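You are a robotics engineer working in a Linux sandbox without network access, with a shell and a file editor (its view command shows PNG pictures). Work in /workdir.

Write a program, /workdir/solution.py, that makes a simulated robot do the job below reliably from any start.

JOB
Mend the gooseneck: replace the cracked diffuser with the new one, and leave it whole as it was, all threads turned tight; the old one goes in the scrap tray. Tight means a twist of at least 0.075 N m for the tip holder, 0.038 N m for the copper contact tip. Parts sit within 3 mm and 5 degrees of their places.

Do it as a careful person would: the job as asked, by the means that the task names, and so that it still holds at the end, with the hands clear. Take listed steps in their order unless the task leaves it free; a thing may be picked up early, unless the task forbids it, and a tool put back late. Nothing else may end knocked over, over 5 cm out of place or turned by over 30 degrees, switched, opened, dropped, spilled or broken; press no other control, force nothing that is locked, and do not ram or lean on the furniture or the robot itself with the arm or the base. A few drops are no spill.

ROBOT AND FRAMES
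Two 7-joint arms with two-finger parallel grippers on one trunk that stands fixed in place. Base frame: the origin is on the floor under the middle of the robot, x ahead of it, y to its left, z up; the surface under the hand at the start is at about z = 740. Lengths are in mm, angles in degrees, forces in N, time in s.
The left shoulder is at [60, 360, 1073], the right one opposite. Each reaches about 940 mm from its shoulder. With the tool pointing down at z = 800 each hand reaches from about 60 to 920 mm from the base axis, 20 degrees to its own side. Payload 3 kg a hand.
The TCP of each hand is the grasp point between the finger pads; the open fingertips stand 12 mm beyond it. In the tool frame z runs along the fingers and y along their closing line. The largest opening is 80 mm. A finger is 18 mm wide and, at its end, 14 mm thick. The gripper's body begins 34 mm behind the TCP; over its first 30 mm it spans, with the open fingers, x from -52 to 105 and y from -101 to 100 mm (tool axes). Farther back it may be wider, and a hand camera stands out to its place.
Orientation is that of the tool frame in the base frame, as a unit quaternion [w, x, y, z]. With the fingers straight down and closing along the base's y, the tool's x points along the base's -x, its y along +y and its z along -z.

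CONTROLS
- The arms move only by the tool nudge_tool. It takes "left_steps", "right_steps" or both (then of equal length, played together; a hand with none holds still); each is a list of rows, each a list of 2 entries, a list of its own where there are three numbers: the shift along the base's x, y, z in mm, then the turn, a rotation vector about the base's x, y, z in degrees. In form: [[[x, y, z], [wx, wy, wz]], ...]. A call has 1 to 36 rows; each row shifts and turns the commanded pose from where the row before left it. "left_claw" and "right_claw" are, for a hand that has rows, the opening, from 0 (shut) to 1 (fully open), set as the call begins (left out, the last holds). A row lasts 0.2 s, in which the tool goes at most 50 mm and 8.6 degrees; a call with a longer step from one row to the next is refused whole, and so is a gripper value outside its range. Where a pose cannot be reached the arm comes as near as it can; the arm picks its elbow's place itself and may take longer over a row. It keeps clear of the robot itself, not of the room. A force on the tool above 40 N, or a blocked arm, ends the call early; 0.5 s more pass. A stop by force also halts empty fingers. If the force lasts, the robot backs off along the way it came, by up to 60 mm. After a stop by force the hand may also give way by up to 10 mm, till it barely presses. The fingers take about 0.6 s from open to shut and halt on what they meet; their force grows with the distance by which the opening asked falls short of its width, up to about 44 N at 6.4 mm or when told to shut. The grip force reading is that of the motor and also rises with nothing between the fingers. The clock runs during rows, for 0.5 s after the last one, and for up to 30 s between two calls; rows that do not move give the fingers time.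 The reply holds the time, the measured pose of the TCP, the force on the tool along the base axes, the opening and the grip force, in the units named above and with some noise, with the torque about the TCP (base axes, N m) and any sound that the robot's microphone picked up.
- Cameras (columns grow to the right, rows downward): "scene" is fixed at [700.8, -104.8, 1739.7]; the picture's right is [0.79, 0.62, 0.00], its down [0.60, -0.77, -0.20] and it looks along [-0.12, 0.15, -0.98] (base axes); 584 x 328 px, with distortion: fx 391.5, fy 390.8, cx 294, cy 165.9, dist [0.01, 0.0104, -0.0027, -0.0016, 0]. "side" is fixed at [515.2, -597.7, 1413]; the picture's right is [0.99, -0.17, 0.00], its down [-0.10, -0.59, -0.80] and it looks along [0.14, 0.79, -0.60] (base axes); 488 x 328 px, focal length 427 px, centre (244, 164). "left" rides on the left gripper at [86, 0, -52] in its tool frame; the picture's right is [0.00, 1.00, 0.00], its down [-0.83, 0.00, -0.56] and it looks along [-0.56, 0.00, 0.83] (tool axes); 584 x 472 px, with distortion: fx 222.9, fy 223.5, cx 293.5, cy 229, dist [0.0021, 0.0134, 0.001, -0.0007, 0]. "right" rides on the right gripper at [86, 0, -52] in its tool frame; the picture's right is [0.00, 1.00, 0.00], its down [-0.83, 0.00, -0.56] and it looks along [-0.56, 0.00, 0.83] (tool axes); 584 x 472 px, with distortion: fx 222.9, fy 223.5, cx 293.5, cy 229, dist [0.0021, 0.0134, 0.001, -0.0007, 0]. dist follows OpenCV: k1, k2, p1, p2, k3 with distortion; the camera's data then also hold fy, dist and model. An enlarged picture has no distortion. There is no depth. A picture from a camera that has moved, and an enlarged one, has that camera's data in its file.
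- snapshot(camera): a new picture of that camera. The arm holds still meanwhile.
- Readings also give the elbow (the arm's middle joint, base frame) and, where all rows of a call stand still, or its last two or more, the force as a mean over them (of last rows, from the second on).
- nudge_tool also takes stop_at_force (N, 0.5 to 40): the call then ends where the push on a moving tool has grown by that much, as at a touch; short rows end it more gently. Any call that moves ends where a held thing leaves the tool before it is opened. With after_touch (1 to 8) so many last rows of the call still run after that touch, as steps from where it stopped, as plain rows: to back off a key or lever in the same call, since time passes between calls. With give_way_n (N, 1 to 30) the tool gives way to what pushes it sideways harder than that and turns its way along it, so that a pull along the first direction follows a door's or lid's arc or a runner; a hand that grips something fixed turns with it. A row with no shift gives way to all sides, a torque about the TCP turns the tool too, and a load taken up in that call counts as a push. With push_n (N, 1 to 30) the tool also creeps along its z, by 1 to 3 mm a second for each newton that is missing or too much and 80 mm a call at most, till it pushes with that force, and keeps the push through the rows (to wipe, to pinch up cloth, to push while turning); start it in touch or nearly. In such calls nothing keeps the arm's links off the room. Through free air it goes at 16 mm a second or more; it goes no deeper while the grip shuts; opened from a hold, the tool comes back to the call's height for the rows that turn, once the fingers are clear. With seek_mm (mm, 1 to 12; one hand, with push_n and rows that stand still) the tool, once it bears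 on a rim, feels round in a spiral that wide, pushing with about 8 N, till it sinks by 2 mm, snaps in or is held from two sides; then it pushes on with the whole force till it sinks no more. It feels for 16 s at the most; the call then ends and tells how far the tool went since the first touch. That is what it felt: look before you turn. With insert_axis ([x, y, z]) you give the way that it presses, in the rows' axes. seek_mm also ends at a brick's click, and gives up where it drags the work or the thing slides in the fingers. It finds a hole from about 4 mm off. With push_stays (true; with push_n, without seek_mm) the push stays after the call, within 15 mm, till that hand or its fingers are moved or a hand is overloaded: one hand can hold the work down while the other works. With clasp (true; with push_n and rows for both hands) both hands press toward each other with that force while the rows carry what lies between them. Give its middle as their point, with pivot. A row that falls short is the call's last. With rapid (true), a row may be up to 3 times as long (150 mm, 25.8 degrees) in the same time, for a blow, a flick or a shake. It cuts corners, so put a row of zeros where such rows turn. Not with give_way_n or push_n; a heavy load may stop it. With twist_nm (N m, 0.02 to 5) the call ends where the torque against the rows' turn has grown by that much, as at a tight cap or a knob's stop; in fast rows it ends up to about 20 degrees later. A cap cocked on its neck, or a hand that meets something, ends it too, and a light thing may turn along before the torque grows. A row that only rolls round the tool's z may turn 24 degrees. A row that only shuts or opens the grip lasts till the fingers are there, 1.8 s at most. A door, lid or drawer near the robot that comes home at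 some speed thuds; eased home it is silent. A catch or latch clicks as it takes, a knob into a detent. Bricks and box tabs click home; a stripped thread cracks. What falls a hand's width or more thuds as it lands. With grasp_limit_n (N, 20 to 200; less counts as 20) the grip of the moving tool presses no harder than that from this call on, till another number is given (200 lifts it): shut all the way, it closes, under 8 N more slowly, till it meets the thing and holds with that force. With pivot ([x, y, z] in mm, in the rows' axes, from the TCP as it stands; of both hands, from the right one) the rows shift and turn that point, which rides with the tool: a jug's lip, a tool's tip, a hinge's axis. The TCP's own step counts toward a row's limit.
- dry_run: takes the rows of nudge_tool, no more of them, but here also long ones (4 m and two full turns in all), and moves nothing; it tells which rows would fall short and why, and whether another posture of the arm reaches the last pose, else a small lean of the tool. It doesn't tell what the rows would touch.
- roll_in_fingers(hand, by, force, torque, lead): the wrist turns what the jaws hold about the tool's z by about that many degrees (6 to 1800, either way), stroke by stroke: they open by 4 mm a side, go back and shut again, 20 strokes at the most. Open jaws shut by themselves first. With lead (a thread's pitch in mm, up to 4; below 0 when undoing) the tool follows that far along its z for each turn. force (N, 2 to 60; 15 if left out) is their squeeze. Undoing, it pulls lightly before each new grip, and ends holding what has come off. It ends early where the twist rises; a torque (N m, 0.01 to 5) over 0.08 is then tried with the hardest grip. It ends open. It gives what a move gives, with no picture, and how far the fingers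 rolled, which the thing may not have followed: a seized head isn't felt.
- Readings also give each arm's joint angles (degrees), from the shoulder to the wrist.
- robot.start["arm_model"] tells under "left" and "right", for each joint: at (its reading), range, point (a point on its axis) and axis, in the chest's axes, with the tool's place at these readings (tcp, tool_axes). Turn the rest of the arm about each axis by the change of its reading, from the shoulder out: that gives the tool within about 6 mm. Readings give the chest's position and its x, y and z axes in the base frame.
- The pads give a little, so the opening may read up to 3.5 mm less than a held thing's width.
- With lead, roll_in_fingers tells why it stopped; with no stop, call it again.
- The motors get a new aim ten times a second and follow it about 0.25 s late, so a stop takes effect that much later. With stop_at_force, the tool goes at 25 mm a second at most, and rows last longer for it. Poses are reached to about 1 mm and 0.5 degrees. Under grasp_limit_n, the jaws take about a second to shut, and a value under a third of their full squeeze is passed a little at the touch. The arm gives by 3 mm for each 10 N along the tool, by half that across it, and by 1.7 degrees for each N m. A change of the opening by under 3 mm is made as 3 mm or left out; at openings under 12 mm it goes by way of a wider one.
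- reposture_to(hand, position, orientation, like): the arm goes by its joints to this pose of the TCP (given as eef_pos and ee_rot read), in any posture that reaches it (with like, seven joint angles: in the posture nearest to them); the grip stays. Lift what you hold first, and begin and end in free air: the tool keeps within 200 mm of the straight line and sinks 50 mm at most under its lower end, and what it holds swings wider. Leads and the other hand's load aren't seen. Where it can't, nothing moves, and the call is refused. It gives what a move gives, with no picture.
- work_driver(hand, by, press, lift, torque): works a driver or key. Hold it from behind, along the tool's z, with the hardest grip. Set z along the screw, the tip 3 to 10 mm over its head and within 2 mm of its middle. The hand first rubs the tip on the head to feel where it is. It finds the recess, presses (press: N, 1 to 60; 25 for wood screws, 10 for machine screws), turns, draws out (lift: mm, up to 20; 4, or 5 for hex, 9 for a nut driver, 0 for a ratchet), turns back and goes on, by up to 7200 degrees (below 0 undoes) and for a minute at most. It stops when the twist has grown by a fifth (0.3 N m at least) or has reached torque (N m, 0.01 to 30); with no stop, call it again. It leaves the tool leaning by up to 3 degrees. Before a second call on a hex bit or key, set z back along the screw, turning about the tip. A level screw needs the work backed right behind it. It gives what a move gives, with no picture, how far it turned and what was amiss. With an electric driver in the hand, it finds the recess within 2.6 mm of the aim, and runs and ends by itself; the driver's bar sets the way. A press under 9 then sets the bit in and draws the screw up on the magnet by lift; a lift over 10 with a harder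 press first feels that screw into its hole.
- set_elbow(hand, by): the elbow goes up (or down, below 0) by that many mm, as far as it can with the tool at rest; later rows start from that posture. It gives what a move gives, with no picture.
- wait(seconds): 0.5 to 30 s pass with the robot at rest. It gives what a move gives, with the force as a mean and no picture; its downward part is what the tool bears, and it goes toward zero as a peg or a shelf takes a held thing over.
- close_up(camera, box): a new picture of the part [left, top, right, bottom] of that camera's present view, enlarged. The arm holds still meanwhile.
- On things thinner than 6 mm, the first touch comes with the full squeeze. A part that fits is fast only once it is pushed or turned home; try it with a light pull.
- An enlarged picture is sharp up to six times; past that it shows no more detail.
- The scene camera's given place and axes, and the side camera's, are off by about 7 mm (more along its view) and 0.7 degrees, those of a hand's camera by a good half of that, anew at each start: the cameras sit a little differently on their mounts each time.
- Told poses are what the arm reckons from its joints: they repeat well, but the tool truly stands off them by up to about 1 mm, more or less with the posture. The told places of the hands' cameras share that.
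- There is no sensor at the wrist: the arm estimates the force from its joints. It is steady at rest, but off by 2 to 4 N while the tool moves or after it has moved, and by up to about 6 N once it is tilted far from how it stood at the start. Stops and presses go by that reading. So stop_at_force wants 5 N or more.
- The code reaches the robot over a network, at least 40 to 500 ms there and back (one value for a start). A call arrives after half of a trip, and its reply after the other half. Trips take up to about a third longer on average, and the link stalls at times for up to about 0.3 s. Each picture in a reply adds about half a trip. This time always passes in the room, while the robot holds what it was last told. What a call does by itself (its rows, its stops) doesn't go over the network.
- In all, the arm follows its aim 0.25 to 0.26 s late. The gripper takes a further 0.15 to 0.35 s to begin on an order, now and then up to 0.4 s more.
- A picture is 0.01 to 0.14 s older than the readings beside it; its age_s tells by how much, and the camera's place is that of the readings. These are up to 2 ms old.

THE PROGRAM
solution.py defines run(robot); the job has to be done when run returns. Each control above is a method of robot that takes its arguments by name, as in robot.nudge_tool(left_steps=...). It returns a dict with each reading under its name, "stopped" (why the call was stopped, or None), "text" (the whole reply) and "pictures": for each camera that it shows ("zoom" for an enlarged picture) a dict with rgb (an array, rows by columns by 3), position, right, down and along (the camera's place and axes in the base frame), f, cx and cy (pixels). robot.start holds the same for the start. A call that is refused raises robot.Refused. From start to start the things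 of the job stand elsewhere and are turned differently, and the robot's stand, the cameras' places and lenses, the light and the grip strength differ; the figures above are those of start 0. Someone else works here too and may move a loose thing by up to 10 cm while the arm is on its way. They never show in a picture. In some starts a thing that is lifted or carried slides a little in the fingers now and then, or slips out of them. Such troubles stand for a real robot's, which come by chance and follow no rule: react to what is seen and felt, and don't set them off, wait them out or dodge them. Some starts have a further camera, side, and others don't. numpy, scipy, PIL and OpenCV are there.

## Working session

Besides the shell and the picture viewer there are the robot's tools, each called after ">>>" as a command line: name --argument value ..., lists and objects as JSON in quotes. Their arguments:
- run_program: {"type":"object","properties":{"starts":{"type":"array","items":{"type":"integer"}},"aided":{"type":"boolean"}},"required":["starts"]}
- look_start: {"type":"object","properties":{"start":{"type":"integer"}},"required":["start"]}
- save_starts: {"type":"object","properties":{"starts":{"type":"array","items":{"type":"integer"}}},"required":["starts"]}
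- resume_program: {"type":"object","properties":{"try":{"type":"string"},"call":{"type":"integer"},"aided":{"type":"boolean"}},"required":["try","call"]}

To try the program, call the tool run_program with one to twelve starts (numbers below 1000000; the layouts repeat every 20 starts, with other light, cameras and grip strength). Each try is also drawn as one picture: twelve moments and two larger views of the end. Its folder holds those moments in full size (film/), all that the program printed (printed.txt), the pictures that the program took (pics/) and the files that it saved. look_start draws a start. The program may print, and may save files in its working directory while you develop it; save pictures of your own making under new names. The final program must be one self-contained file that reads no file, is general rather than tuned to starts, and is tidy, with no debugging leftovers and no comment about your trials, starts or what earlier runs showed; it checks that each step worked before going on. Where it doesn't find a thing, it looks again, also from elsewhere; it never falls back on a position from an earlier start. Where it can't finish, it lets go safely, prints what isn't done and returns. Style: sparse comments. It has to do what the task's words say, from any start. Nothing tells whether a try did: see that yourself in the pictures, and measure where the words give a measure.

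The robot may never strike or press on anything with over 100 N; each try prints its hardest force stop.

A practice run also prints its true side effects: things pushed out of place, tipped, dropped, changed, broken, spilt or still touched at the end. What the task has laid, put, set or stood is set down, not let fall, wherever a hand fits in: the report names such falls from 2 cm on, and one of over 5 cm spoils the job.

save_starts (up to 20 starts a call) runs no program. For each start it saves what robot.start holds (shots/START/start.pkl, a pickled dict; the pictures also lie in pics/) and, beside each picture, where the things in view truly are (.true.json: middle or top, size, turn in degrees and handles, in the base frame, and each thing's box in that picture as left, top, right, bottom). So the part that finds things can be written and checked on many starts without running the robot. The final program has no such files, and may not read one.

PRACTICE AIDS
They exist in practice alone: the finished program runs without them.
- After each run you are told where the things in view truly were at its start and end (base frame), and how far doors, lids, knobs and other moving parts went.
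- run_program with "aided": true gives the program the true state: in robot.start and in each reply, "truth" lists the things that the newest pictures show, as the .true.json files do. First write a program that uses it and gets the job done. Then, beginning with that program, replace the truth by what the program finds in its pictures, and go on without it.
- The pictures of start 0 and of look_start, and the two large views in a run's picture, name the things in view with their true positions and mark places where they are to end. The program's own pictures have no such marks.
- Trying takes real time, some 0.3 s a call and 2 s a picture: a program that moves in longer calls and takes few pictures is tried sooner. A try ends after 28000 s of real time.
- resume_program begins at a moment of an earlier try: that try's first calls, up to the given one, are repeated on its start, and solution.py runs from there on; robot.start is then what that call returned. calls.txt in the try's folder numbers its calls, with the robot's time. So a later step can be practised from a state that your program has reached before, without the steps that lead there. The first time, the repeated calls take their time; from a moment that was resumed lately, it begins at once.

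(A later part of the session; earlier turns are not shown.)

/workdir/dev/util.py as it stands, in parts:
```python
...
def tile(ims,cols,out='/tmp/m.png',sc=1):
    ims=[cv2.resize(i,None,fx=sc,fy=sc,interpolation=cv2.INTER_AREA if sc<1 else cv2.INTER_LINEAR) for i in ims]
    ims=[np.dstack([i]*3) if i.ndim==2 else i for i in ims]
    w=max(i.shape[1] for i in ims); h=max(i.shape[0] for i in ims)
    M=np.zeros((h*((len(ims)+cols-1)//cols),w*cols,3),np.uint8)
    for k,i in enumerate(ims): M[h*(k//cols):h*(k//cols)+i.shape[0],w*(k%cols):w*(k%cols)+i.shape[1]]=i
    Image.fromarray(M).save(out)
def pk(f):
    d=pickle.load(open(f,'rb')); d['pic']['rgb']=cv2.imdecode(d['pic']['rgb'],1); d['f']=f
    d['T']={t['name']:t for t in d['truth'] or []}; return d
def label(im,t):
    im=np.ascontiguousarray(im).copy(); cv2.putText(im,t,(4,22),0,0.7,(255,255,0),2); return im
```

```bash
cd /workdir; cat dev/spy.py dev/collect.py dev/util.py dev/mont.py; ls runs/017_start2 runs/017_start2/d | head -150
```

```text
import pickle as _pk, time as _time, os as _os
class Spy:
    def __init__(s, robot):
        s._r = robot; s.start = robot.start; s.Refused = robot.Refused; s.tag = ''; s.n = 0; s.truth = {}; s.last = robot.start
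        s.note(robot.start); _os.makedirs('d', exist_ok=True)
    def note(s, r):
        for t in r.get('truth') or []: s.truth[t['name']] = t
    def log(s, *a): print(*a, file=open('log.txt', 'a'))
    def __getattr__(s, name):
        def f(**k):
            r = getattr(s._r, name)(**k); s.n += 1; s.note(r)
            if 'left_eef_pos' in r:
                s.last = r
                h = 'left' if ('left_steps' in k or k.get('hand') == 'left') else 'right'
                q = r[h + '_ee_rot']; R = Rotation.from_quat([q[1], q[2], q[3], q[0]]).as_matrix()
                ex = [l for l in r['text'].split('\n') if not l.startswith(('left_', 'right_', 'clock', 'chest', 'strokes', 'stops so far', 'truth')) and 'joints allow' not in l]
                ex = ' | '.join(ex).replace("the commanded pose now lies on the row's line, as far along as the tool got", '').replace('the force on the tool changed by as much as was asked', 'TOUCH')
                s.log(f"  {s.n} t{r['clock']:.0f} {name[:4]} {h[0]}", {a: (round(b, 2) if isinstance(b, float) else b) for a, b in k.items() if 'steps' not in a and a != 'hand'} or '', r[h + '_eef_pos'],
                      f"y{bearing(R[:,1])-90:.1f} p{np.degrees(np.arccos(-R[2,2].clip(-1,1))):.1f} F{r.get(h+'_mean force') or r[h+'_force']} w{r[h+'_grip_width']} g{r[h+'_gripper_force']:.0f}", ex)
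            for c, p in r['pictures'].items():
                p = dict(p); p['rgb'] = cv2.imencode('.png', p['rgb'])[1]
                _pk.dump(dict(pic=p, cam=k.get('camera'), tag=s.tag, truth=r.get('truth'), state={a: b for a, b in s.last.items() if a not in ('pictures', 'arm_model', 'truth', 'text')}), open(f'd/{s.n:03d}_{s.tag}_{c}.pk', 'wb'))
            return r
        return f


def proj(p, X):
    c = (np.atleast_2d(X) - p['position']) @ np.array([p['right'], p['down'], p['along']]).T
    return c[:, :2] / c[:, 2:] * p['f'] + [p['cx'], p['cy']], c[:, 2]

def run(robot):
    robot = Spy(robot); T = robot.truth
    R, L = Arm(robot, 'right'), Arm(robot, 'left')
    def zoom(arm, X, rad, tag):
        robot.tag = tag
        p = robot.snapshot(camera=arm.side)['pictures'][arm.side]
        u, d = proj(p, np.array(X, float)); u = u[0]; h = max(40, rad * p['f'] / d[0] * 1.1)
        robot.close_up(camera=arm.side, box=[int(max(0, u[0]-h*1.23)), int(max(0, u[1]-h)), int(min(584, u[0]+h*1.23)), int(min(472, u[1]+h))])
    def where(n): return np.array(T[n]['centre'])
    L.move([480, 430, 1130], 0, 0)
    R.move([540, -120, 1060], 0, 0)
    robot.tag = 'survey'
    for c in ('scene', 'left', 'right'): robot.snapshot(camera=c)
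    A = at_height(where('copper gas nozzle'), 0)
    obst = stand_prisms(A, 740, 921)
    if 'gooseneck leaflet' in T:
        t = T['gooseneck leaflet']; obst.append(Leaflet(t['centre'], t['yaw'] + 90)); robot.log(t)
    else: obst.append(Leaflet(A + [265, 110, 0], 0))
    parked = {}
    def best_yaw(arm, pos, opening, skip=None, yaws=None):
        ob = obst + [v for k, v in parked.items() if k != skip]
        c = [(min(25, clearance(ob, hand_points(opening), pos, attitude(y))) - abs(y - arm.yaw) * 0.01, y) for y in (yaws or range(-210, 250, 10)) if arm.reaches(pos, y)]
        robot.log('yaw', max(c)); return max(c)[1]
    top = A + 920 * UP
    for yaw, pitch, off in ((0, 0, (0, 0, 90)), (0, 0, (25, 0, 35)), (0, 30, (0, 0, 45)), (90, 0, (0, 0, 35)), (180, 0, (0, 0, 35))):
        R.move(top + off, yaw, pitch, opening=60); zoom(R, top, 20, 'cal')
    def hover(arm, p, z, yaw, op=None):
        arm.move(at_height(arm.aim, max(z, arm.aim[2]))) if arm.aim[2] < z - 1 else 0
        arm.move(at_height(p, z), yaw, 0, opening=op)
    def park(arm, name, p, drop, r, h, z):
        yaw = best_yaw(arm, at_height(p, 740 + drop), 45)
        hover(arm, p, z, yaw); arm.move(at_height(p, 750 + drop)); arm.move(at_height(p, 735 + drop), step=3, stop_at_force=5)
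        arm.grip(45); arm.move(at_height(p, 960)); parked[name] = Prism(p, (0, 0), 740 + h, radius=r)
    def pick(arm, name, drop, h, z):
        for i in range(3):
            arm.move([540, -120, 1060], 0, 0); robot.tag = 'survey2'; robot.snapshot(camera='right'); p = where(name)
            yaw = best_yaw(arm, at_height(p, 740 + drop), 45, name)
            hover(arm, p, 960, yaw, 45); zoom(arm, at_height(p, 740 + h / 2), 25 + h / 2, 'high_' + name.split()[-1])
            if np.linalg.norm(where(name) - p) > 2: robot.log('MOVED', p, where(name)); continue
            arm.move(at_height(p, 740 + h + 35)); zoom(arm, at_height(p, 740 + h / 2), 15 + h / 2, 'near_' + name.split()[-1])
            if np.linalg.norm(where(name) - p) > 2: robot.log('MOVED', p, where(name)); arm.move(at_height(p, 960)); continue
            break
        arm.move(at_height(p, 740 + drop), step=10); w = arm.grip(0); parked.pop(name, 0)
        zoom(arm, arm.pos + UP * (h / 2 - drop), 8 + h / 2, 'held0_' + name.split()[-1]); robot.log('held', where(name) - arm.pos, T[name]['tilt'])
        arm.move(at_height(p, z))
    def inhand(arm, name, drop, h):
        zoom(arm, arm.pos + UP * (h / 2 - drop), 8 + h / 2, 'held_' + name.split()[-1]); robot.log('held', where(name) - arm.pos, T[name]['tilt'])
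        return at_height(where(name) - arm.pos, 0)
    try:
        R.move(top + 35 * UP, 0, 0, opening=45); R.move(A + 895 * UP, step=10); R.grip(0); R.move(A + 915 * UP, step=4); R.move(A + 992 * UP, step=15)
        inhand(R, 'copper gas nozzle', 58, 84)
        parked['new diffuser'] = Prism(where('new diffuser'), (0, 0), 764, radius=10)
        spots = [A + d for d in ([-150, -200, 0], [0, -260, 0], [-170, -60, 0], [-170, 80, 0], [-60, -380, 0], [-200, -330, 0])]
        spots = [s for s in spots if np.linalg.norm((s - where('new diffuser'))[:2]) > 110]
        park(R, 'copper gas nozzle', spots[0], 58, 13, 84, 992)
        hover(R, A, 955, 0, 30); zoom(R, A + 895 * UP, 35, 'stack'); R.move(A + 894.5 * UP, step=10)
        for i in range(4):
            n, why = R.roll(by=-1800, lead=-1, force=25)
            if why: break
        R.grip(0); R.move(A + 940 * UP, step=10); inhand(R, 'tip holder', 15.5, 41)
        park(R, 'tip holder', spots[1], 15.5, 9, 41, 940); obst[3].top = 886
        hover(R, A, 920, 0, 45); zoom(R, A + 870 * UP, 30, 'stack_old'); R.move(A + 871 * UP, step=10); R.grip(0); R.move(A + 925 * UP, step=10); inhand(R, 'cracked diffuser', 16, 24)
        park(R, 'cracked diffuser', spots[2], 16, 10, 24, 925)
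        pick(R, 'cracked diffuser', 16, 24, 800); park(R, 'cracked diffuser', spots[2], 16, 10, 24, 800)
        pick(R, 'new diffuser', 16, 24, 930); hover(R, A, 925, 0); off = inhand(R, 'new diffuser', 16, 24)
        R.move(A + 862 * UP, step=4, stop_at_force=6); R.grip(45); R.move(A + 920 * UP); zoom(R, A + 870 * UP, 30, 'stack_new'); R.move(A + 960 * UP)
        pick(R, 'tip holder', 15.5, 41, 930); hover(R, A, 925, 180); off = inhand(R, 'tip holder', 15.5, 41)
        R.move(A - off * 0 + 910 * UP, step=10); R.sync(); R.move(A + 905 * UP, 180, step=10); R.move(A + 890 * UP, step=2, stop_at_force=6)
        R.move(R.aim - UP * 1.5, 0, 0); R.move(R.aim + UP * 2.5, rest=2); R.move(R.aim - UP * 2.5, rest=2)
        for i in range(4):
            n, why = R.roll(by=1800, lead=1, force=25, torque=0.16)
            if why: break
        R.move(A + 955 * UP, step=10); R.move(yaw=0); zoom(R, A + 895 * UP, 35, 'stack_done'); obst[3].top = 921
        pick(R, 'copper gas nozzle', 58, 84, 992); hover(R, A, 992, 0); off = inhand(R, 'copper gas nozzle', 58, 84)
        R.move(A + 960 * UP, step=10); R.move(A + 885 * UP, step=4, stop_at_force=7); R.move(A + 885 * UP, step=2, stop_at_force=22); R.grip(45); R.move(A + 960 * UP); zoom(R, top, 30, 'end')
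    except Trouble as e:
        print('TROUBLE', e); robot.log('TROUBLE', e)
        R.move(at_height(R.aim, 1000), pitch=0); R.move([540, -120, 1060], 0, 0, opening=80); robot.tag = 'lost'
        for c in ('scene', 'right'): robot.snapshot(camera=c)
        robot.log({k: (v.get('centre'), v.get('tilt')) for k, v in T.items()})
import json,glob,os,pickle,numpy as np,cv2
from PIL import Image
def load(f):
    p=json.load(open(f[:-4]+'.json')); p={k:(np.array(v) if isinstance(v,list) else v) for k,v in p.items()}
    p['rgb']=np.array(Image.open(f).convert('RGB')); return p
def tile(ims,cols,out='/tmp/m.png',sc=1):
    ims=[cv2.resize(i,None,fx=sc,fy=sc,interpolation=cv2.INTER_AREA if sc<1 else cv2.INTER_LINEAR) for i in ims]
    ims=[np.dstack([i]*3) if i.ndim==2 else i for i in ims]
    w=max(i.shape[1] for i in ims); h=max(i.shape[0] for i in ims)
    M=np.zeros((h*((len(ims)+cols-1)//cols),w*cols,3),np.uint8)
    for k,i in enumerate(ims): M[h*(k//cols):h*(k//cols)+i.shape[0],w*(k%cols):w*(k%cols)+i.shape[1]]=i
    Image.fromarray(M).save(out)
def pk(f):
    d=pickle.load(open(f,'rb')); d['pic']['rgb']=cv2.imdecode(d['pic']['rgb'],1); d['f']=f
    d['T']={t['name']:t for t in d['truth'] or []}; return d
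def label(im,t):
    im=np.ascontiguousarray(im).copy(); cv2.putText(im,t,(4,22),0,0.7,(255,255,0),2); return im
import sys
from PIL import Image, ImageDraw
out=sys.argv[1]; cols=int(sys.argv[2]); sc=float(sys.argv[3]); fs=sys.argv[4:]
ims=[Image.open(f).convert('RGB') for f in fs]
ims=[i.resize((int(i.width*sc),int(i.height*sc)),Image.LANCZOS) for i in ims]
w=max(i.width for i in ims); h=max(i.height for i in ims)
M=Image.new('RGB',(w*cols,h*((len(ims)+cols-1)//cols)))
for k,i in enumerate(ims):
    ImageDraw.Draw(i).text((3,3),fs[k][-34:],fill=(255,255,0))
    M.paste(i,(w*(k%cols),h*(k//cols)))
M.save(out)
runs/017_start2:
calls.txt
d
film
film.png
log.txt
pics
printed.txt
solution.py

runs/017_start2/d:
003_survey_scene.pk
004_survey_left.pk
005_survey_right.pk
007_cal_right.pk
008_cal_zoom.pk
010_cal_right.pk
011_cal_zoom.pk
013_cal_right.pk
014_cal_zoom.pk
016_cal_right.pk
017_cal_zoom.pk
019_cal_right.pk
020_cal_zoom.pk
026_held_nozzle_right.pk
027_held_nozzle_zoom.pk
034_stack_right.pk
035_stack_zoom.pk
041_held_holder_right.pk
042_held_holder_zoom.pk
049_stack_old_right.pk
050_stack_old_zoom.pk
054_held_diffuser_right.pk
055_held_diffuser_zoom.pk
062_survey2_right.pk
064_high_diffuser_right.pk
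065_high_diffuser_zoom.pk
067_near_diffuser_right.pk
068_near_diffuser_zoom.pk
071_held0_diffuser_right.pk
072_held0_diffuser_zoom.pk
080_survey2_right.pk
082_high_diffuser_right.pk
083_high_diffuser_zoom.pk
085_near_diffuser_right.pk
086_near_diffuser_zoom.pk
089_held0_diffuser_right.pk
090_held0_diffuser_zoom.pk
093_held_diffuser_right.pk
094_held_diffuser_zoom.pk
098_stack_new_right.pk
099_stack_new_zoom.pk
102_survey2_right.pk
104_high_holder_right.pk
105_high_holder_zoom.pk
107_near_holder_right.pk
108_near_holder_zoom.pk
111_held0_holder_right.pk
112_held0_holder_zoom.pk
115_held_holder_right.pk
116_held_holder_zoom.pk
127_stack_done_right.pk
128_stack_done_zoom.pk
130_survey2_right.pk
132_high_nozzle_right.pk
133_high_nozzle_zoom.pk
135_near_nozzle_right.pk
136_near_nozzle_zoom.pk
139_held0_nozzle_right.pk
140_held0_nozzle_zoom.pk
143_held_nozzle_right.pk
144_held_nozzle_zoom.pk
150_end_right.pk
151_end_zoom.pk
```

```bash
cd /workdir; cat runs/017_start6/log.txt | cut -c1-230
```

```text
  1 t2 nudg l  [479.8, 429.8, 1130.3] y-0.0 p0.2 F[2.1, 0.5, -0.9] w79.9 g0 
  2 t5 nudg r  [539.6, -119.9, 1060.3] y-0.2 p0.3 F[0.0, -0.1, 0.9] w79.9 g0 
  6 t8 nudg r {'right_claw': 0.75} [659.9, -160.5, 1009.8] y-0.2 p0.2 F[0.0, -1.0, 0.2] w59.9 g0 
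  9 t10 nudg r {'right_claw': 0.75} [684.9, -159.8, 955.0] y-0.2 p0.2 F[-1.2, -1.3, -0.4] w59.9 g0 
  12 t13 nudg r {'right_claw': 0.75} [660.1, -160.0, 965.5] y-0.1 p30.1 F[-1.9, -1.0, -1.1] w59.9 g0 
  15 t17 nudg r {'right_claw': 0.75} [660.4, -160.0, 955.7] y-269.7 p0.0 F[-0.8, -0.4, -1.2] w59.9 g0 
  18 t22 nudg r {'right_claw': 0.75} [660.2, -159.6, 955.3] y-180.0 p0.2 F[-0.9, 0.4, 0.2] w59.9 g0 
  21 t28 nudg r {'right_claw': 0.56} [660.3, -160.3, 955.9] y0.0 p0.3 F[-0.7, -0.3, -0.2] w45.1 g0 
  22 t30 nudg r  [660.1, -160.8, 895.8] y0.1 p0.3 F[-0.2, -1.2, 1.4] w45.1 g0 
  23 t32 nudg r {'right_claw': 0.0} [659.9, -160.5, 896.0] y0.1 p0.3 F[1.21, -1.7, 1.44] w25.7 g40 
  24 t34 nudg r  [659.8, -160.0, 915.7] y0.1 p0.3 F[-1.1, -1.0, -2.0] w25.7 g40 heard: pop
  25 t36 nudg r  [660.0, -160.7, 992.2] y0.1 p0.3 F[-1.1, -0.5, -1.0] w25.7 g40 
held [  0.    0.7 -17.2] 1
yaw (25.0, 0)
  28 t39 nudg r  [509.9, -360.2, 991.8] y-0.5 p0.2 F[-0.7, -0.1, -1.7] w25.7 g40 
  29 t41 nudg r  [510.4, -359.5, 808.6] y-0.3 p0.2 F[-1.7, 0.0, -0.6] w25.7 g40 
  30 t43 nudg r {'stop_at_force': 5} [510.4, -360.0, 799.2] y-0.3 p0.2 F[-1.1, -0.9, 1.8] w25.7 g40 stopped in row 5 (right hand): TOUCH; 
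  31 t44 nudg r {'right_claw': 0.56} [510.4, -360.0, 799.2] y-0.3 p0.2 F[-0.34, -0.83, 0.14] w44.6 g0 
  32 t46 nudg r  [509.2, -360.3, 959.7] y-0.3 p0.2 F[0.0, -1.7, -0.6] w44.6 g0 
  33 t49 nudg r {'right_claw': 0.38} [659.6, -159.8, 954.6] y0.0 p0.2 F[-0.4, -0.5, 0.0] w29.7 g0 
  36 t52 nudg r  [659.7, -160.7, 895.6] y0.0 p0.3 F[-1.1, -0.3, -0.1] w29.7 g0 
  37 t117 roll r {'by': -1800, 'lead': -1, 'force': 25} [658.6, -160.9, 898.3] y-119.6 p0.6 F[0.19, -0.05, 0.5] w22.7 g0 fingers rolled: -960.0
  38 t161 roll r {'by': -1800, 'lead': -1, 'force': 25} [659.2, -159.4, 904.1] y-119.5 p0.5 F[-1.0, -1.2, -0.5] w13.8 g25 fingers rolled: -540.0 | stopped: it has come off its thread and is still held
  39 t163 nudg r {'right_claw': 0.0} [659.2, -159.4, 904.0] y-119.5 p0.5 F[-1.02, -1.31, -0.55] w13.8 g25 
  40 t164 nudg r  [660.7, -160.1, 940.0] y-119.5 p0.1 F[-0.5, -0.3, -0.1] w13.8 g25 
held [ 0.3  0.1 -7. ] 1
yaw (24.39486152439446, 180)
  43 t168 nudg r  [660.2, -419.6, 940.8] y-179.8 p0.2 F[-0.4, -0.1, -0.3] w13.8 g25 
  44 t170 nudg r  [660.0, -419.8, 766.1] y-180.0 p0.3 F[-0.5, -0.4, -0.3] w13.8 g25 
  45 t172 nudg r {'stop_at_force': 5} [660.5, -419.8, 756.6] y-180.1 p0.2 F[-0.4, -0.4, -0.7] w13.8 g25 stopped in row 5 (right hand): TOUCH; 
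  46 t174 nudg r {'right_claw': 0.56} [660.5, -419.8, 756.6] y-180.1 p0.2 F[-0.36, -0.41, -0.5] w44.8 g0 
  47 t176 nudg r  [659.6, -420.1, 960.2] y-180.1 p0.1 F[-0.5, 0.5, 0.3] w44.8 g0 
  48 t182 nudg r {'right_claw': 0.56} [659.4, -159.8, 920.3] y0.2 p0.3 F[0.7, -0.6, 0.1] w44.8 g0 
  51 t184 nudg r  [659.6, -160.1, 871.7] y0.3 p0.3 F[-1.3, 0.3, -0.4] w44.8 g0 
  52 t186 nudg r {'right_claw': 0.0} [659.6, -160.1, 871.7] y0.3 p0.3 F[-0.98, 0.45, -0.52] w18.4 g40 
  53 t188 nudg r  [659.3, -160.5, 925.3] y0.3 p0.3 F[0.1, -0.8, -1.2] w18.4 g40 
held [ 0.7  0.5 -4.3] 0
yaw (24.8, -20)
  56 t191 nudg r  [489.4, -220.0, 925.3] y-19.7 p0.2 F[0.0, -0.3, 1.0] w18.4 g40 
  57 t193 nudg r  [489.5, -220.2, 766.6] y-19.6 p0.2 F[0.3, 0.2, 0.4] w18.4 g40 
  58 t195 nudg r {'stop_at_force': 5} [489.4, -220.3, 756.3] y-19.6 p0.2 F[-0.1, -0.3, -0.3] w18.4 g40 stopped in row 5 (right hand): TOUCH; 
  59 t197 nudg r {'right_claw': 0.56} [489.5, -220.2, 756.3] y-19.6 p0.2 F[-0.2, -0.24, -0.25] w45.4 g0 
  60 t199 nudg r  [490.2, -219.9, 960.2] y-19.7 p0.2 F[-0.2, -1.1, -0.6] w45.4 g0 
  61 t201 nudg r  [540.1, -120.0, 1060.0] y-0.3 p0.3 F[-0.9, -0.2, -0.2] w45.4 g0 
yaw (24.8, -20)
  63 t203 nudg r {'right_claw': 0.56} [489.8, -219.6, 960.6] y-20.3 p0.2 F[-0.5, 0.1, 0.0] w45.4 g0 
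  66 t206 nudg r  [489.8, -220.1, 799.2] y-20.2 p0.2 F[-0.2, -0.4, 0.4] w45.4 g0 
  69 t208 nudg r  [489.9, -219.8, 756.3] y-20.2 p0.2 F[0.0, -1.0, -0.4] w45.4 g0 
  70 t210 nudg r {'right_claw': 0.0} [489.9, -219.9, 755.9] y-20.2 p0.2 F[-0.63, -0.89, 0.0] w18.4 g40 
held [ 0.1 -0.1 -3.9] 0
  73 t212 nudg r  [489.9, -220.1, 799.8] y-20.3 p0.3 F[-0.8, -0.1, -1.3] w18.4 g40 
yaw (25.0, -20)
  74 t213 nudg r  [489.7, -219.7, 800.1] y-20.3 p0.2 F[-0.97, -0.91, -0.98] w18.4 g40 
  75 t214 nudg r  [489.6, -219.8, 766.7] y-20.2 p0.1 F[-0.3, -0.9, -0.4] w18.4 g40 
  76 t216 nudg r {'stop_at_force': 5} [490.4, -219.6, 756.0] y-20.2 p0.1 F[0.0, -0.3, 0.2] w18.4 g40 stopped in row 5 (right hand): TOUCH; 
  77 t218 nudg r {'right_claw': 0.56} [490.4, -219.6, 755.9] y-20.2 p0.1 F[0.03, -0.36, 0.23] w45.4 g0 
  78 t220 nudg r  [488.9, -220.0, 959.7] y-20.3 p0.1 F[-0.1, -0.2, -1.5] w45.4 g0 
  79 t222 nudg r  [539.5, -120.1, 1059.3] y-0.1 p0.2 F[0.2, 0.3, -0.1] w45.4 g0 
yaw (np.float64(13.682301448491978), 0)
  81 t225 nudg r {'right_claw': 0.56} [803.0, -120.1, 959.3] y-0.2 p0.1 F[-0.4, 0.2, 0.5] w45.4 g0 
  84 t228 nudg r  [803.4, -120.2, 798.7] y-0.2 p0.2 F[0.4, -0.7, -0.1] w45.4 g0 
  87 t230 nudg r  [803.5, -120.0, 756.4] y-0.2 p0.2 F[-0.8, -1.5, 0.6] w45.4 g0 
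  88 t232 nudg r {'right_claw': 0.0} [803.7, -120.2, 756.2] y-0.2 p0.2 F[-0.49, 0.04, -0.15] w17.6 g40 
held [ 0.3  0.2 -4.2] 0
  91 t235 nudg r  [803.6, -120.6, 929.7] y-0.2 p0.2 F[0.0, -0.6, -1.5] w17.6 g40 
  92 t237 nudg r  [659.7, -160.2, 925.4] y-0.2 p0.0 F[-0.6, -1.0, -1.1] w17.6 g40 
held [ 1.3  0.2 -4.4] 0
  95 t241 nudg r {'stop_at_force': 6} [659.5, -160.3, 893.4] y-0.2 p0.1 F[0.8, -0.1, 0.2] w17.6 g40 stopped in row 10 (right hand): TOUCH; 
  96 t243 nudg r {'right_claw': 0.56} [659.6, -160.3, 893.4] y-0.2 p0.1 F[0.79, 0.0, 0.2] w45.4 g0 
  97 t244 nudg r  [659.9, -160.3, 919.6] y-0.2 p0.1 F[0.3, -0.9, -0.8] w45.4 g0 
  100 t245 nudg r  [659.7, -160.0, 959.2] y-0.2 p0.1 F[-0.3, -0.6, -1.5] w45.4 g0 
  101 t247 nudg r  [539.9, -120.5, 1060.1] y0.1 p0.2 F[-0.5, -1.2, 0.1] w45.4 g0 
yaw (25.0, 0)
  103 t250 nudg r {'right_claw': 0.56} [661.6, -420.4, 959.8] y0.2 p0.2 F[-0.3, -0.5, 0.4] w45.4 g0 
  106 t253 nudg r  [661.0, -419.4, 816.5] y0.2 p0.2 F[-1.5, -0.7, 0.3] w45.4 g0 
  109 t256 nudg r  [660.6, -420.0, 755.9] y0.2 p0.2 F[-0.3, -0.6, -0.5] w45.4 g0 
  110 t258 nudg r {'right_claw': 0.0} [660.6, -419.9, 755.7] y0.2 p0.2 F[-0.28, -0.66, -0.66] w15.9 g40 
held [ 0.4 -0.1 -6.7] 0
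  113 t261 nudg r  [660.9, -419.8, 930.4] y0.2 p0.2 F[-0.5, -0.9, -0.6] w15.9 g40 
  114 t267 nudg r  [660.9, -159.8, 926.1] y-179.7 p0.2 F[-0.2, -1.8, -0.4] w15.9 g40 
held [ 1.1 -0.2 -6.1] 0
  117 t269 nudg r  [660.9, -160.4, 911.1] y-179.7 p0.2 F[-0.1, -1.9, 0.1] w15.9 g40 
  118 t270 nudg r  [659.7, -159.6, 905.3] y-180.1 p0.3 F[-0.1, -1.4, -0.6] w15.9 g40 
  119 t271 nudg r {'stop_at_force': 6} [660.1, -159.7, 900.5] y-180.0 p0.3 F[-0.5, -1.4, -0.1] w15.9 g40 stopped in row 5 (right hand): TOUCH; 
  120 t277 nudg r  [660.0, -160.3, 898.5] y0.1 p0.2 F[2.3, -3.3, -1.5] w15.7 g40 
  121 t278 nudg r  [660.0, -160.3, 898.5] y0.1 p0.1 F[3.67, -2.39, -5.32] w15.7 g40 
  122 t280 nudg r  [660.0, -160.3, 898.5] y0.1 p0.2 F[2.09, -3.07, -1.44] w15.7 g40 
  123 t342 roll r {'by': 1800, 'lead': 1, 'force': 25, 'torque': 0.16} [659.6, -160.5, 895.8] y-110.4 p0.7 F[0.63, 0.38, -0.61] w25.9 g0 fingers rolled: 1010.0
  124 t387 roll r {'by': 1800, 'lead': 1, 'force': 25, 'torque': 0.16} [659.9, -160.9, 895.8] y-40.5 p0.1 F[-0.35, -0.52, 0.04] w26.7 g0 fingers rolled: 311.0 | stopped: the twist at the wrist rose to the torque asked for
  125 t389 nudg r  [659.5, -160.5, 955.9] y-40.3 p0.1 F[0.4, -0.5, -1.1] w26.7 g0 
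  126 t391 nudg r  [659.9, -160.2, 955.4] y0.3 p0.2 F[0.5, -0.3, -0.6] w26.7 g0 
  129 t394 nudg r  [540.0, -119.7, 1060.2] y0.1 p0.1 F[1.2, 0.6, 1.0] w26.7 g0 
yaw (25.0, 0)
  131 t397 nudg r {'right_claw': 0.56} [511.2, -360.5, 960.4] y0.2 p0.3 F[0.3, -1.4, -0.2] w44.6 g0 
  134 t400 nudg r  [510.0, -360.3, 858.8] y0.1 p0.3 F[-0.5, -0.9, 0.7] w44.6 g0 
  137 t402 nudg r  [511.2, -360.5, 797.8] y0.1 p0.3 F[-0.8, -1.2, -0.6] w44.6 g0 
  138 t404 nudg r {'right_claw': 0.0} [511.2, -360.4, 798.0] y0.1 p0.2 F[-0.97, -1.11, -0.4] w25.7 g40 
held [ -0.2   0.4 -16. ] 0
  141 t407 nudg r  [511.0, -360.5, 992.5] y0.1 p0.3 F[0.3, -0.1, -1.6] w25.7 g40 
  142 t410 nudg r  [659.6, -159.5, 992.4] y0.1 p0.2 F[-0.9, -0.2, -0.9] w25.7 g40 
held [ -0.6   0.5 -16.4] 0
  145 t412 nudg r  [659.6, -159.6, 960.1] y0.1 p0.2 F[-0.1, -0.7, -0.9] w25.7 g40 
  146 t414 nudg r {'stop_at_force': 7} [659.4, -159.8, 939.1] y0.1 p0.2 F[0.0, -0.6, -0.7] w25.7 g40 stopped in row 8 (right hand): TOUCH; 
  147 t417 nudg r {'stop_at_force': 22} [660.6, -159.7, 935.2] y0.1 p0.2 F[0.2, -0.6, -1.2] w25.7 g40 stopped in row 10 (right hand): TOUCH; 
  148 t419 nudg r {'right_claw': 0.56} [659.9, -160.3, 935.5] y0.1 p0.2 F[0.35, -0.32, -0.53] w44.8 g0 
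  149 t420 nudg r  [659.1, -160.8, 959.8] y0.1 p0.3 F[-0.5, -1.1, 0.1] w44.8 g0 
```

```bash
cd /workdir; cat > dev/v1.py <<'E'
import sys; sys.path.insert(0,'dev')
from util import *
runs=['016_start1']+['017_start%d'%i for i in (2,5,6,7,9,13)]
pat=sys.argv[1]; cols=int(sys.argv[2]); sc=float(sys.argv[3])
ims=[]
for r in (sys.argv[4:] or runs):
    for f in sorted(glob.glob(f'runs/{r}/d/{pat}.pk')):
        d=pk(f); ims.append(label(d['pic']['rgb'],r[-7:]+' '+os.path.basename(f)[:-3]))
tile(ims,cols,sc=sc); print(len(ims))
E
python dev/v1.py '*_survey_right' 3 1
```

```text
7
```

View /tmp/m.png

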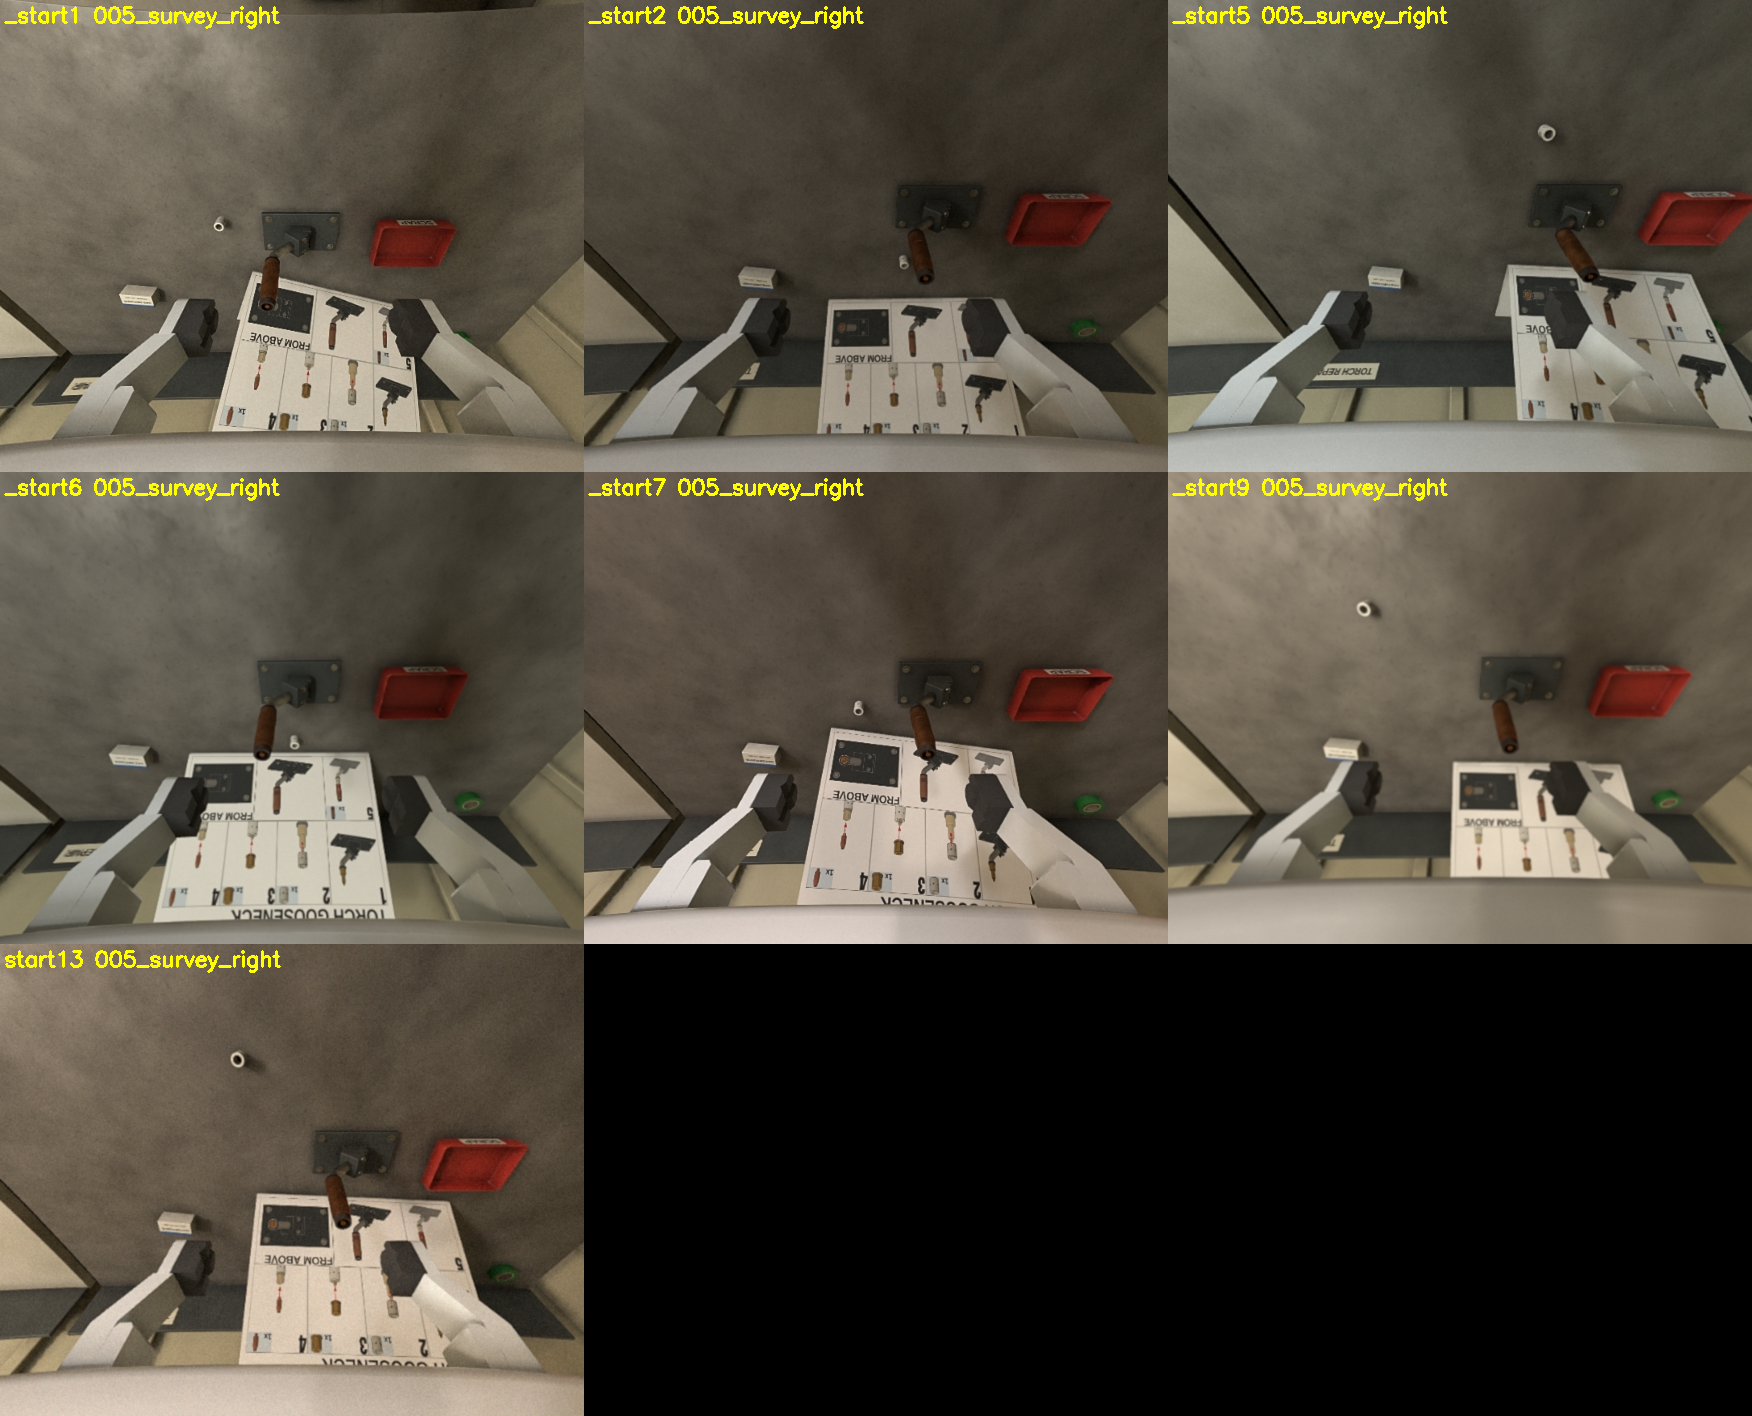

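```bash
cd /workdir; python dev/v1.py '*_cal_zoom' 5 0.62 016_start1 017_start2 017_start6 017_start9 017_start13; cp /tmp/m.png /tmp/m1.png;  python dev/v1.py '*_held_*_zoom' 6 0.55 016_start1 017_start2 017_start6 017_start7 017_start13; cp /tmp/m.png /tmp/m2.png
```

```text
25
30
```

View /tmp/m1.png

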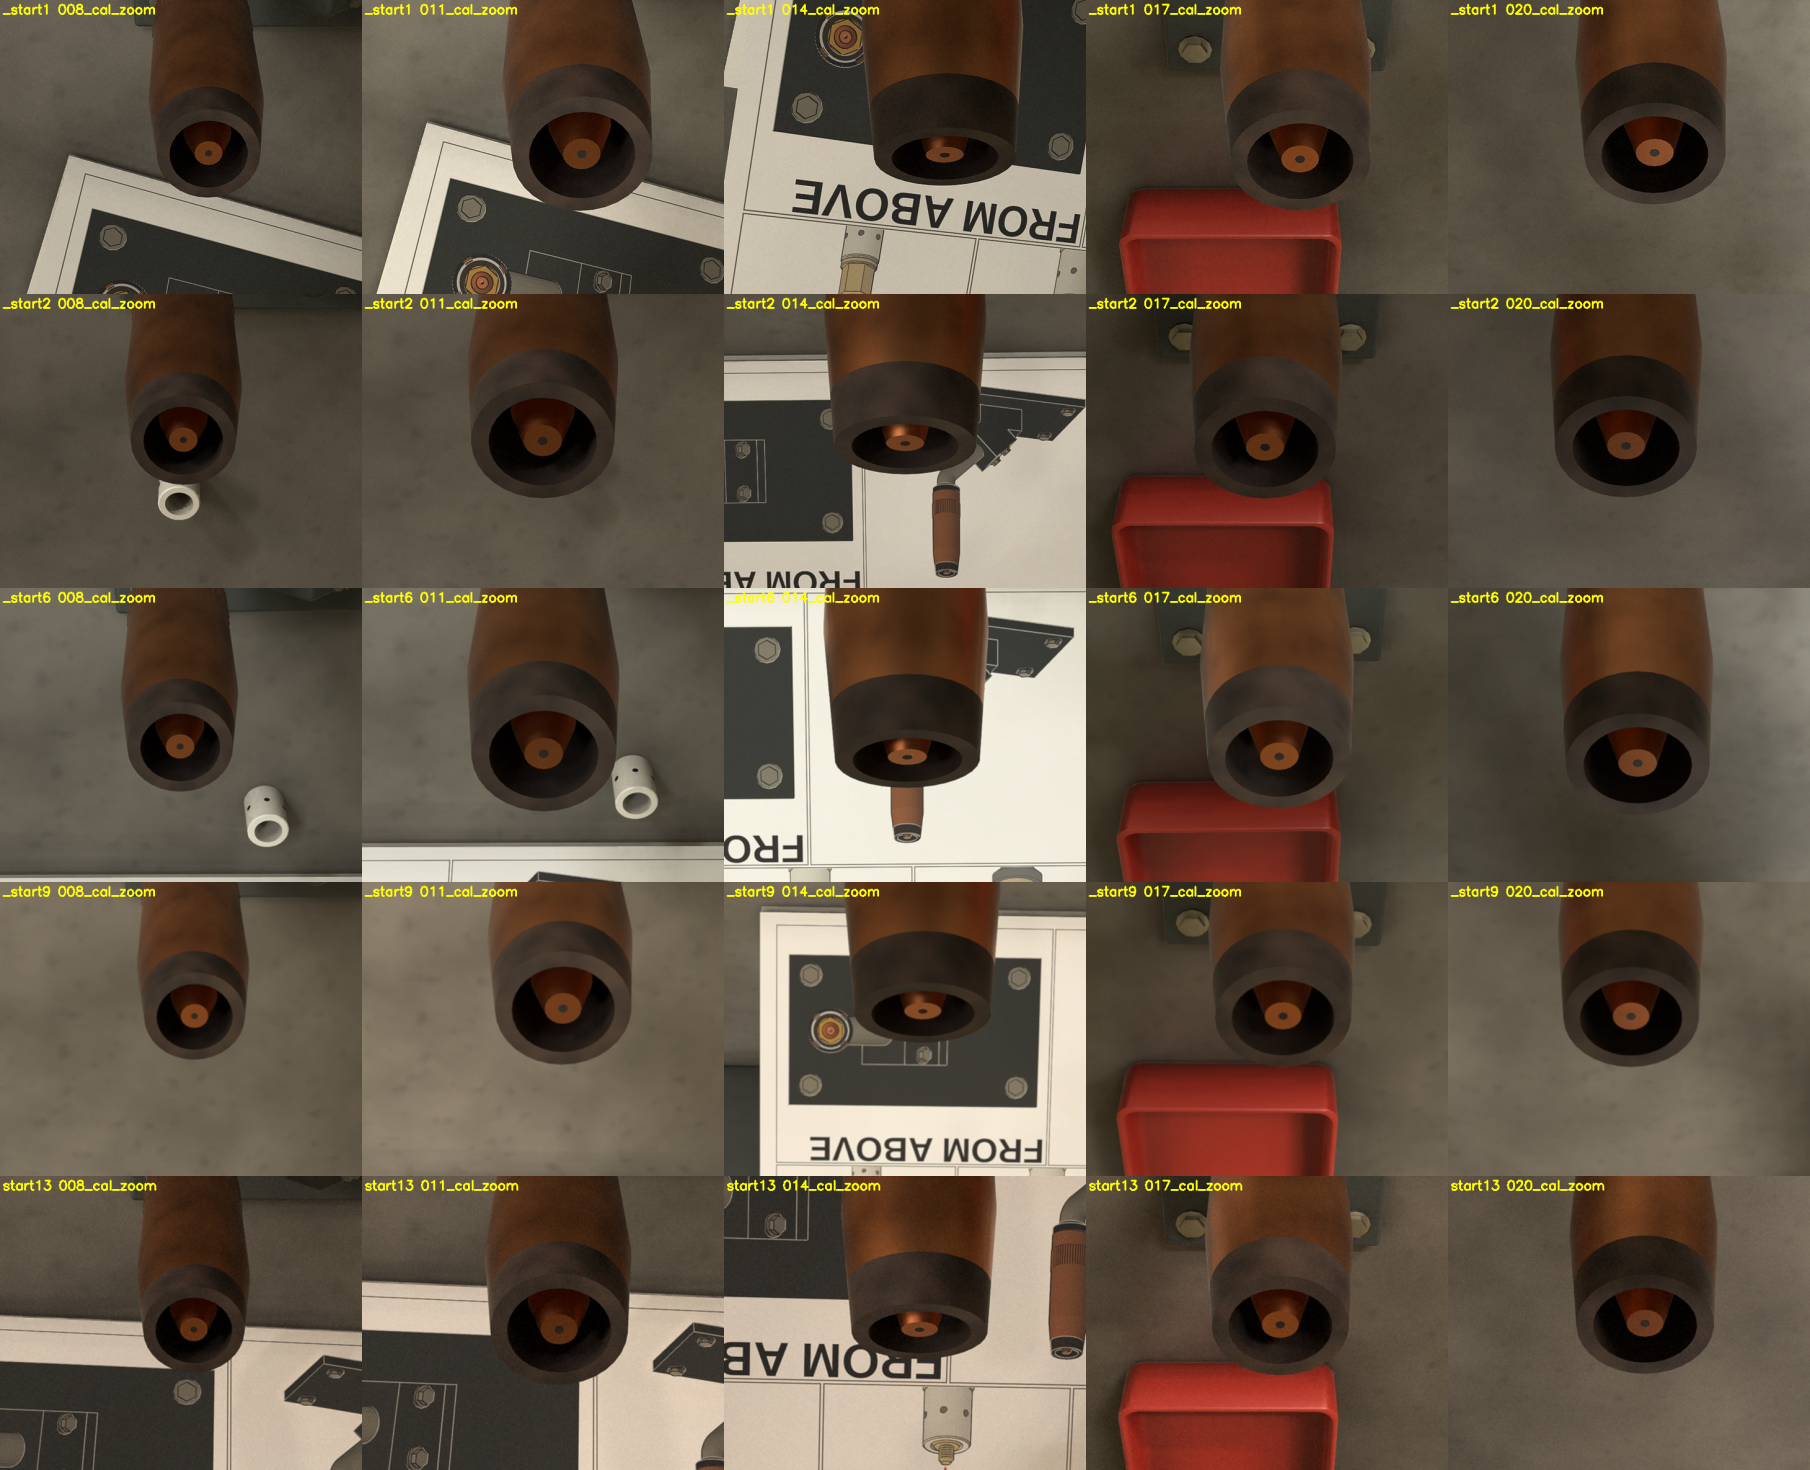

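View /tmp/m2.png

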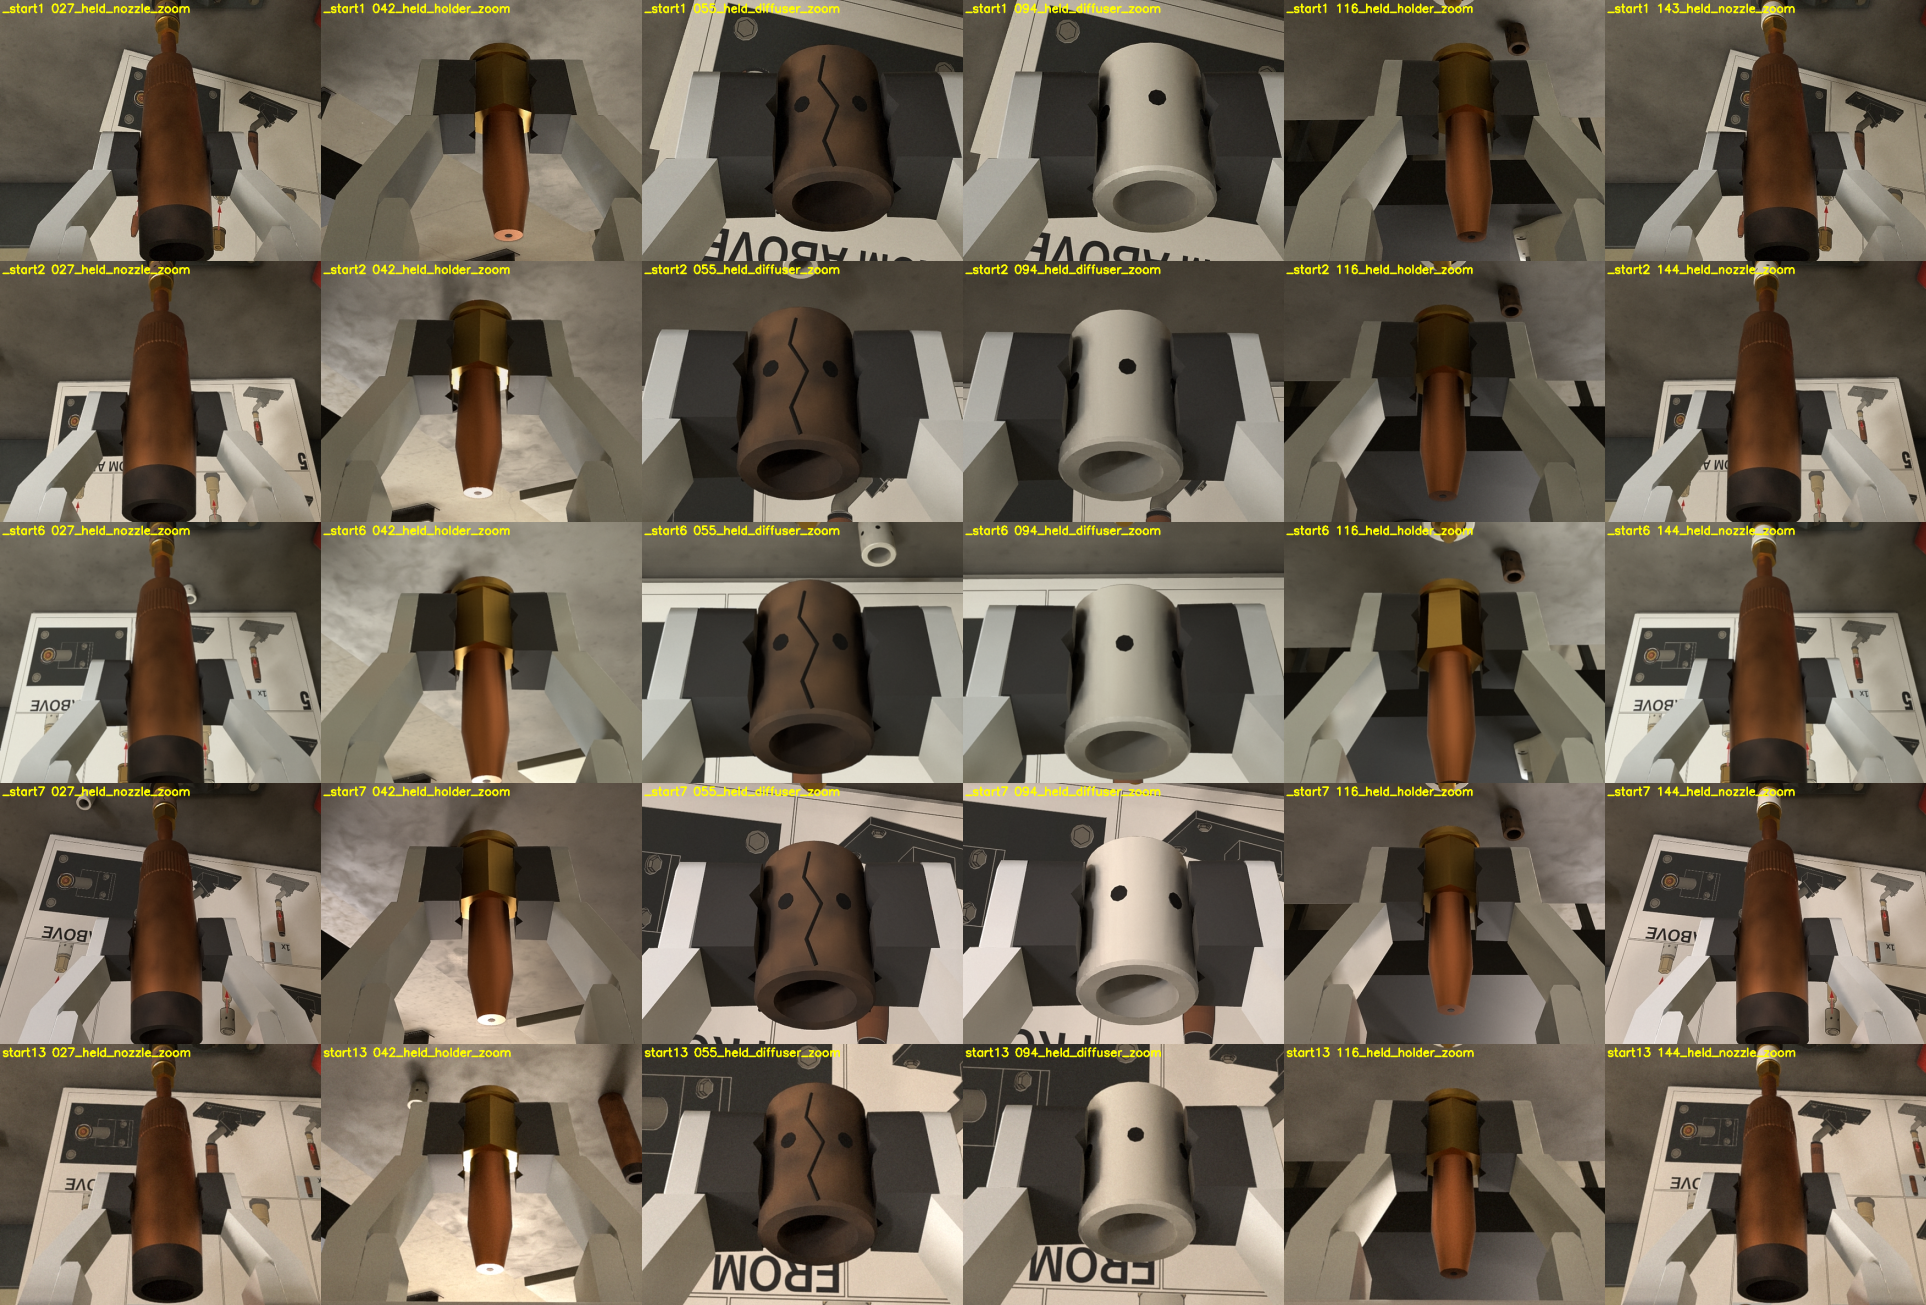

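```bash
cd /workdir; python dev/v1.py '*_[hn][ie][ga][hr]_*_zoom' 8 0.4 016_start1 017_start2 017_start6 017_start7 017_start13; cp /tmp/m.png /tmp/m1.png;  python dev/v1.py '*_stack*_zoom' 4 0.7 016_start1 017_start6 017_start7; cp /tmp/m.png /tmp/m2.png
```

```text
40
12
```

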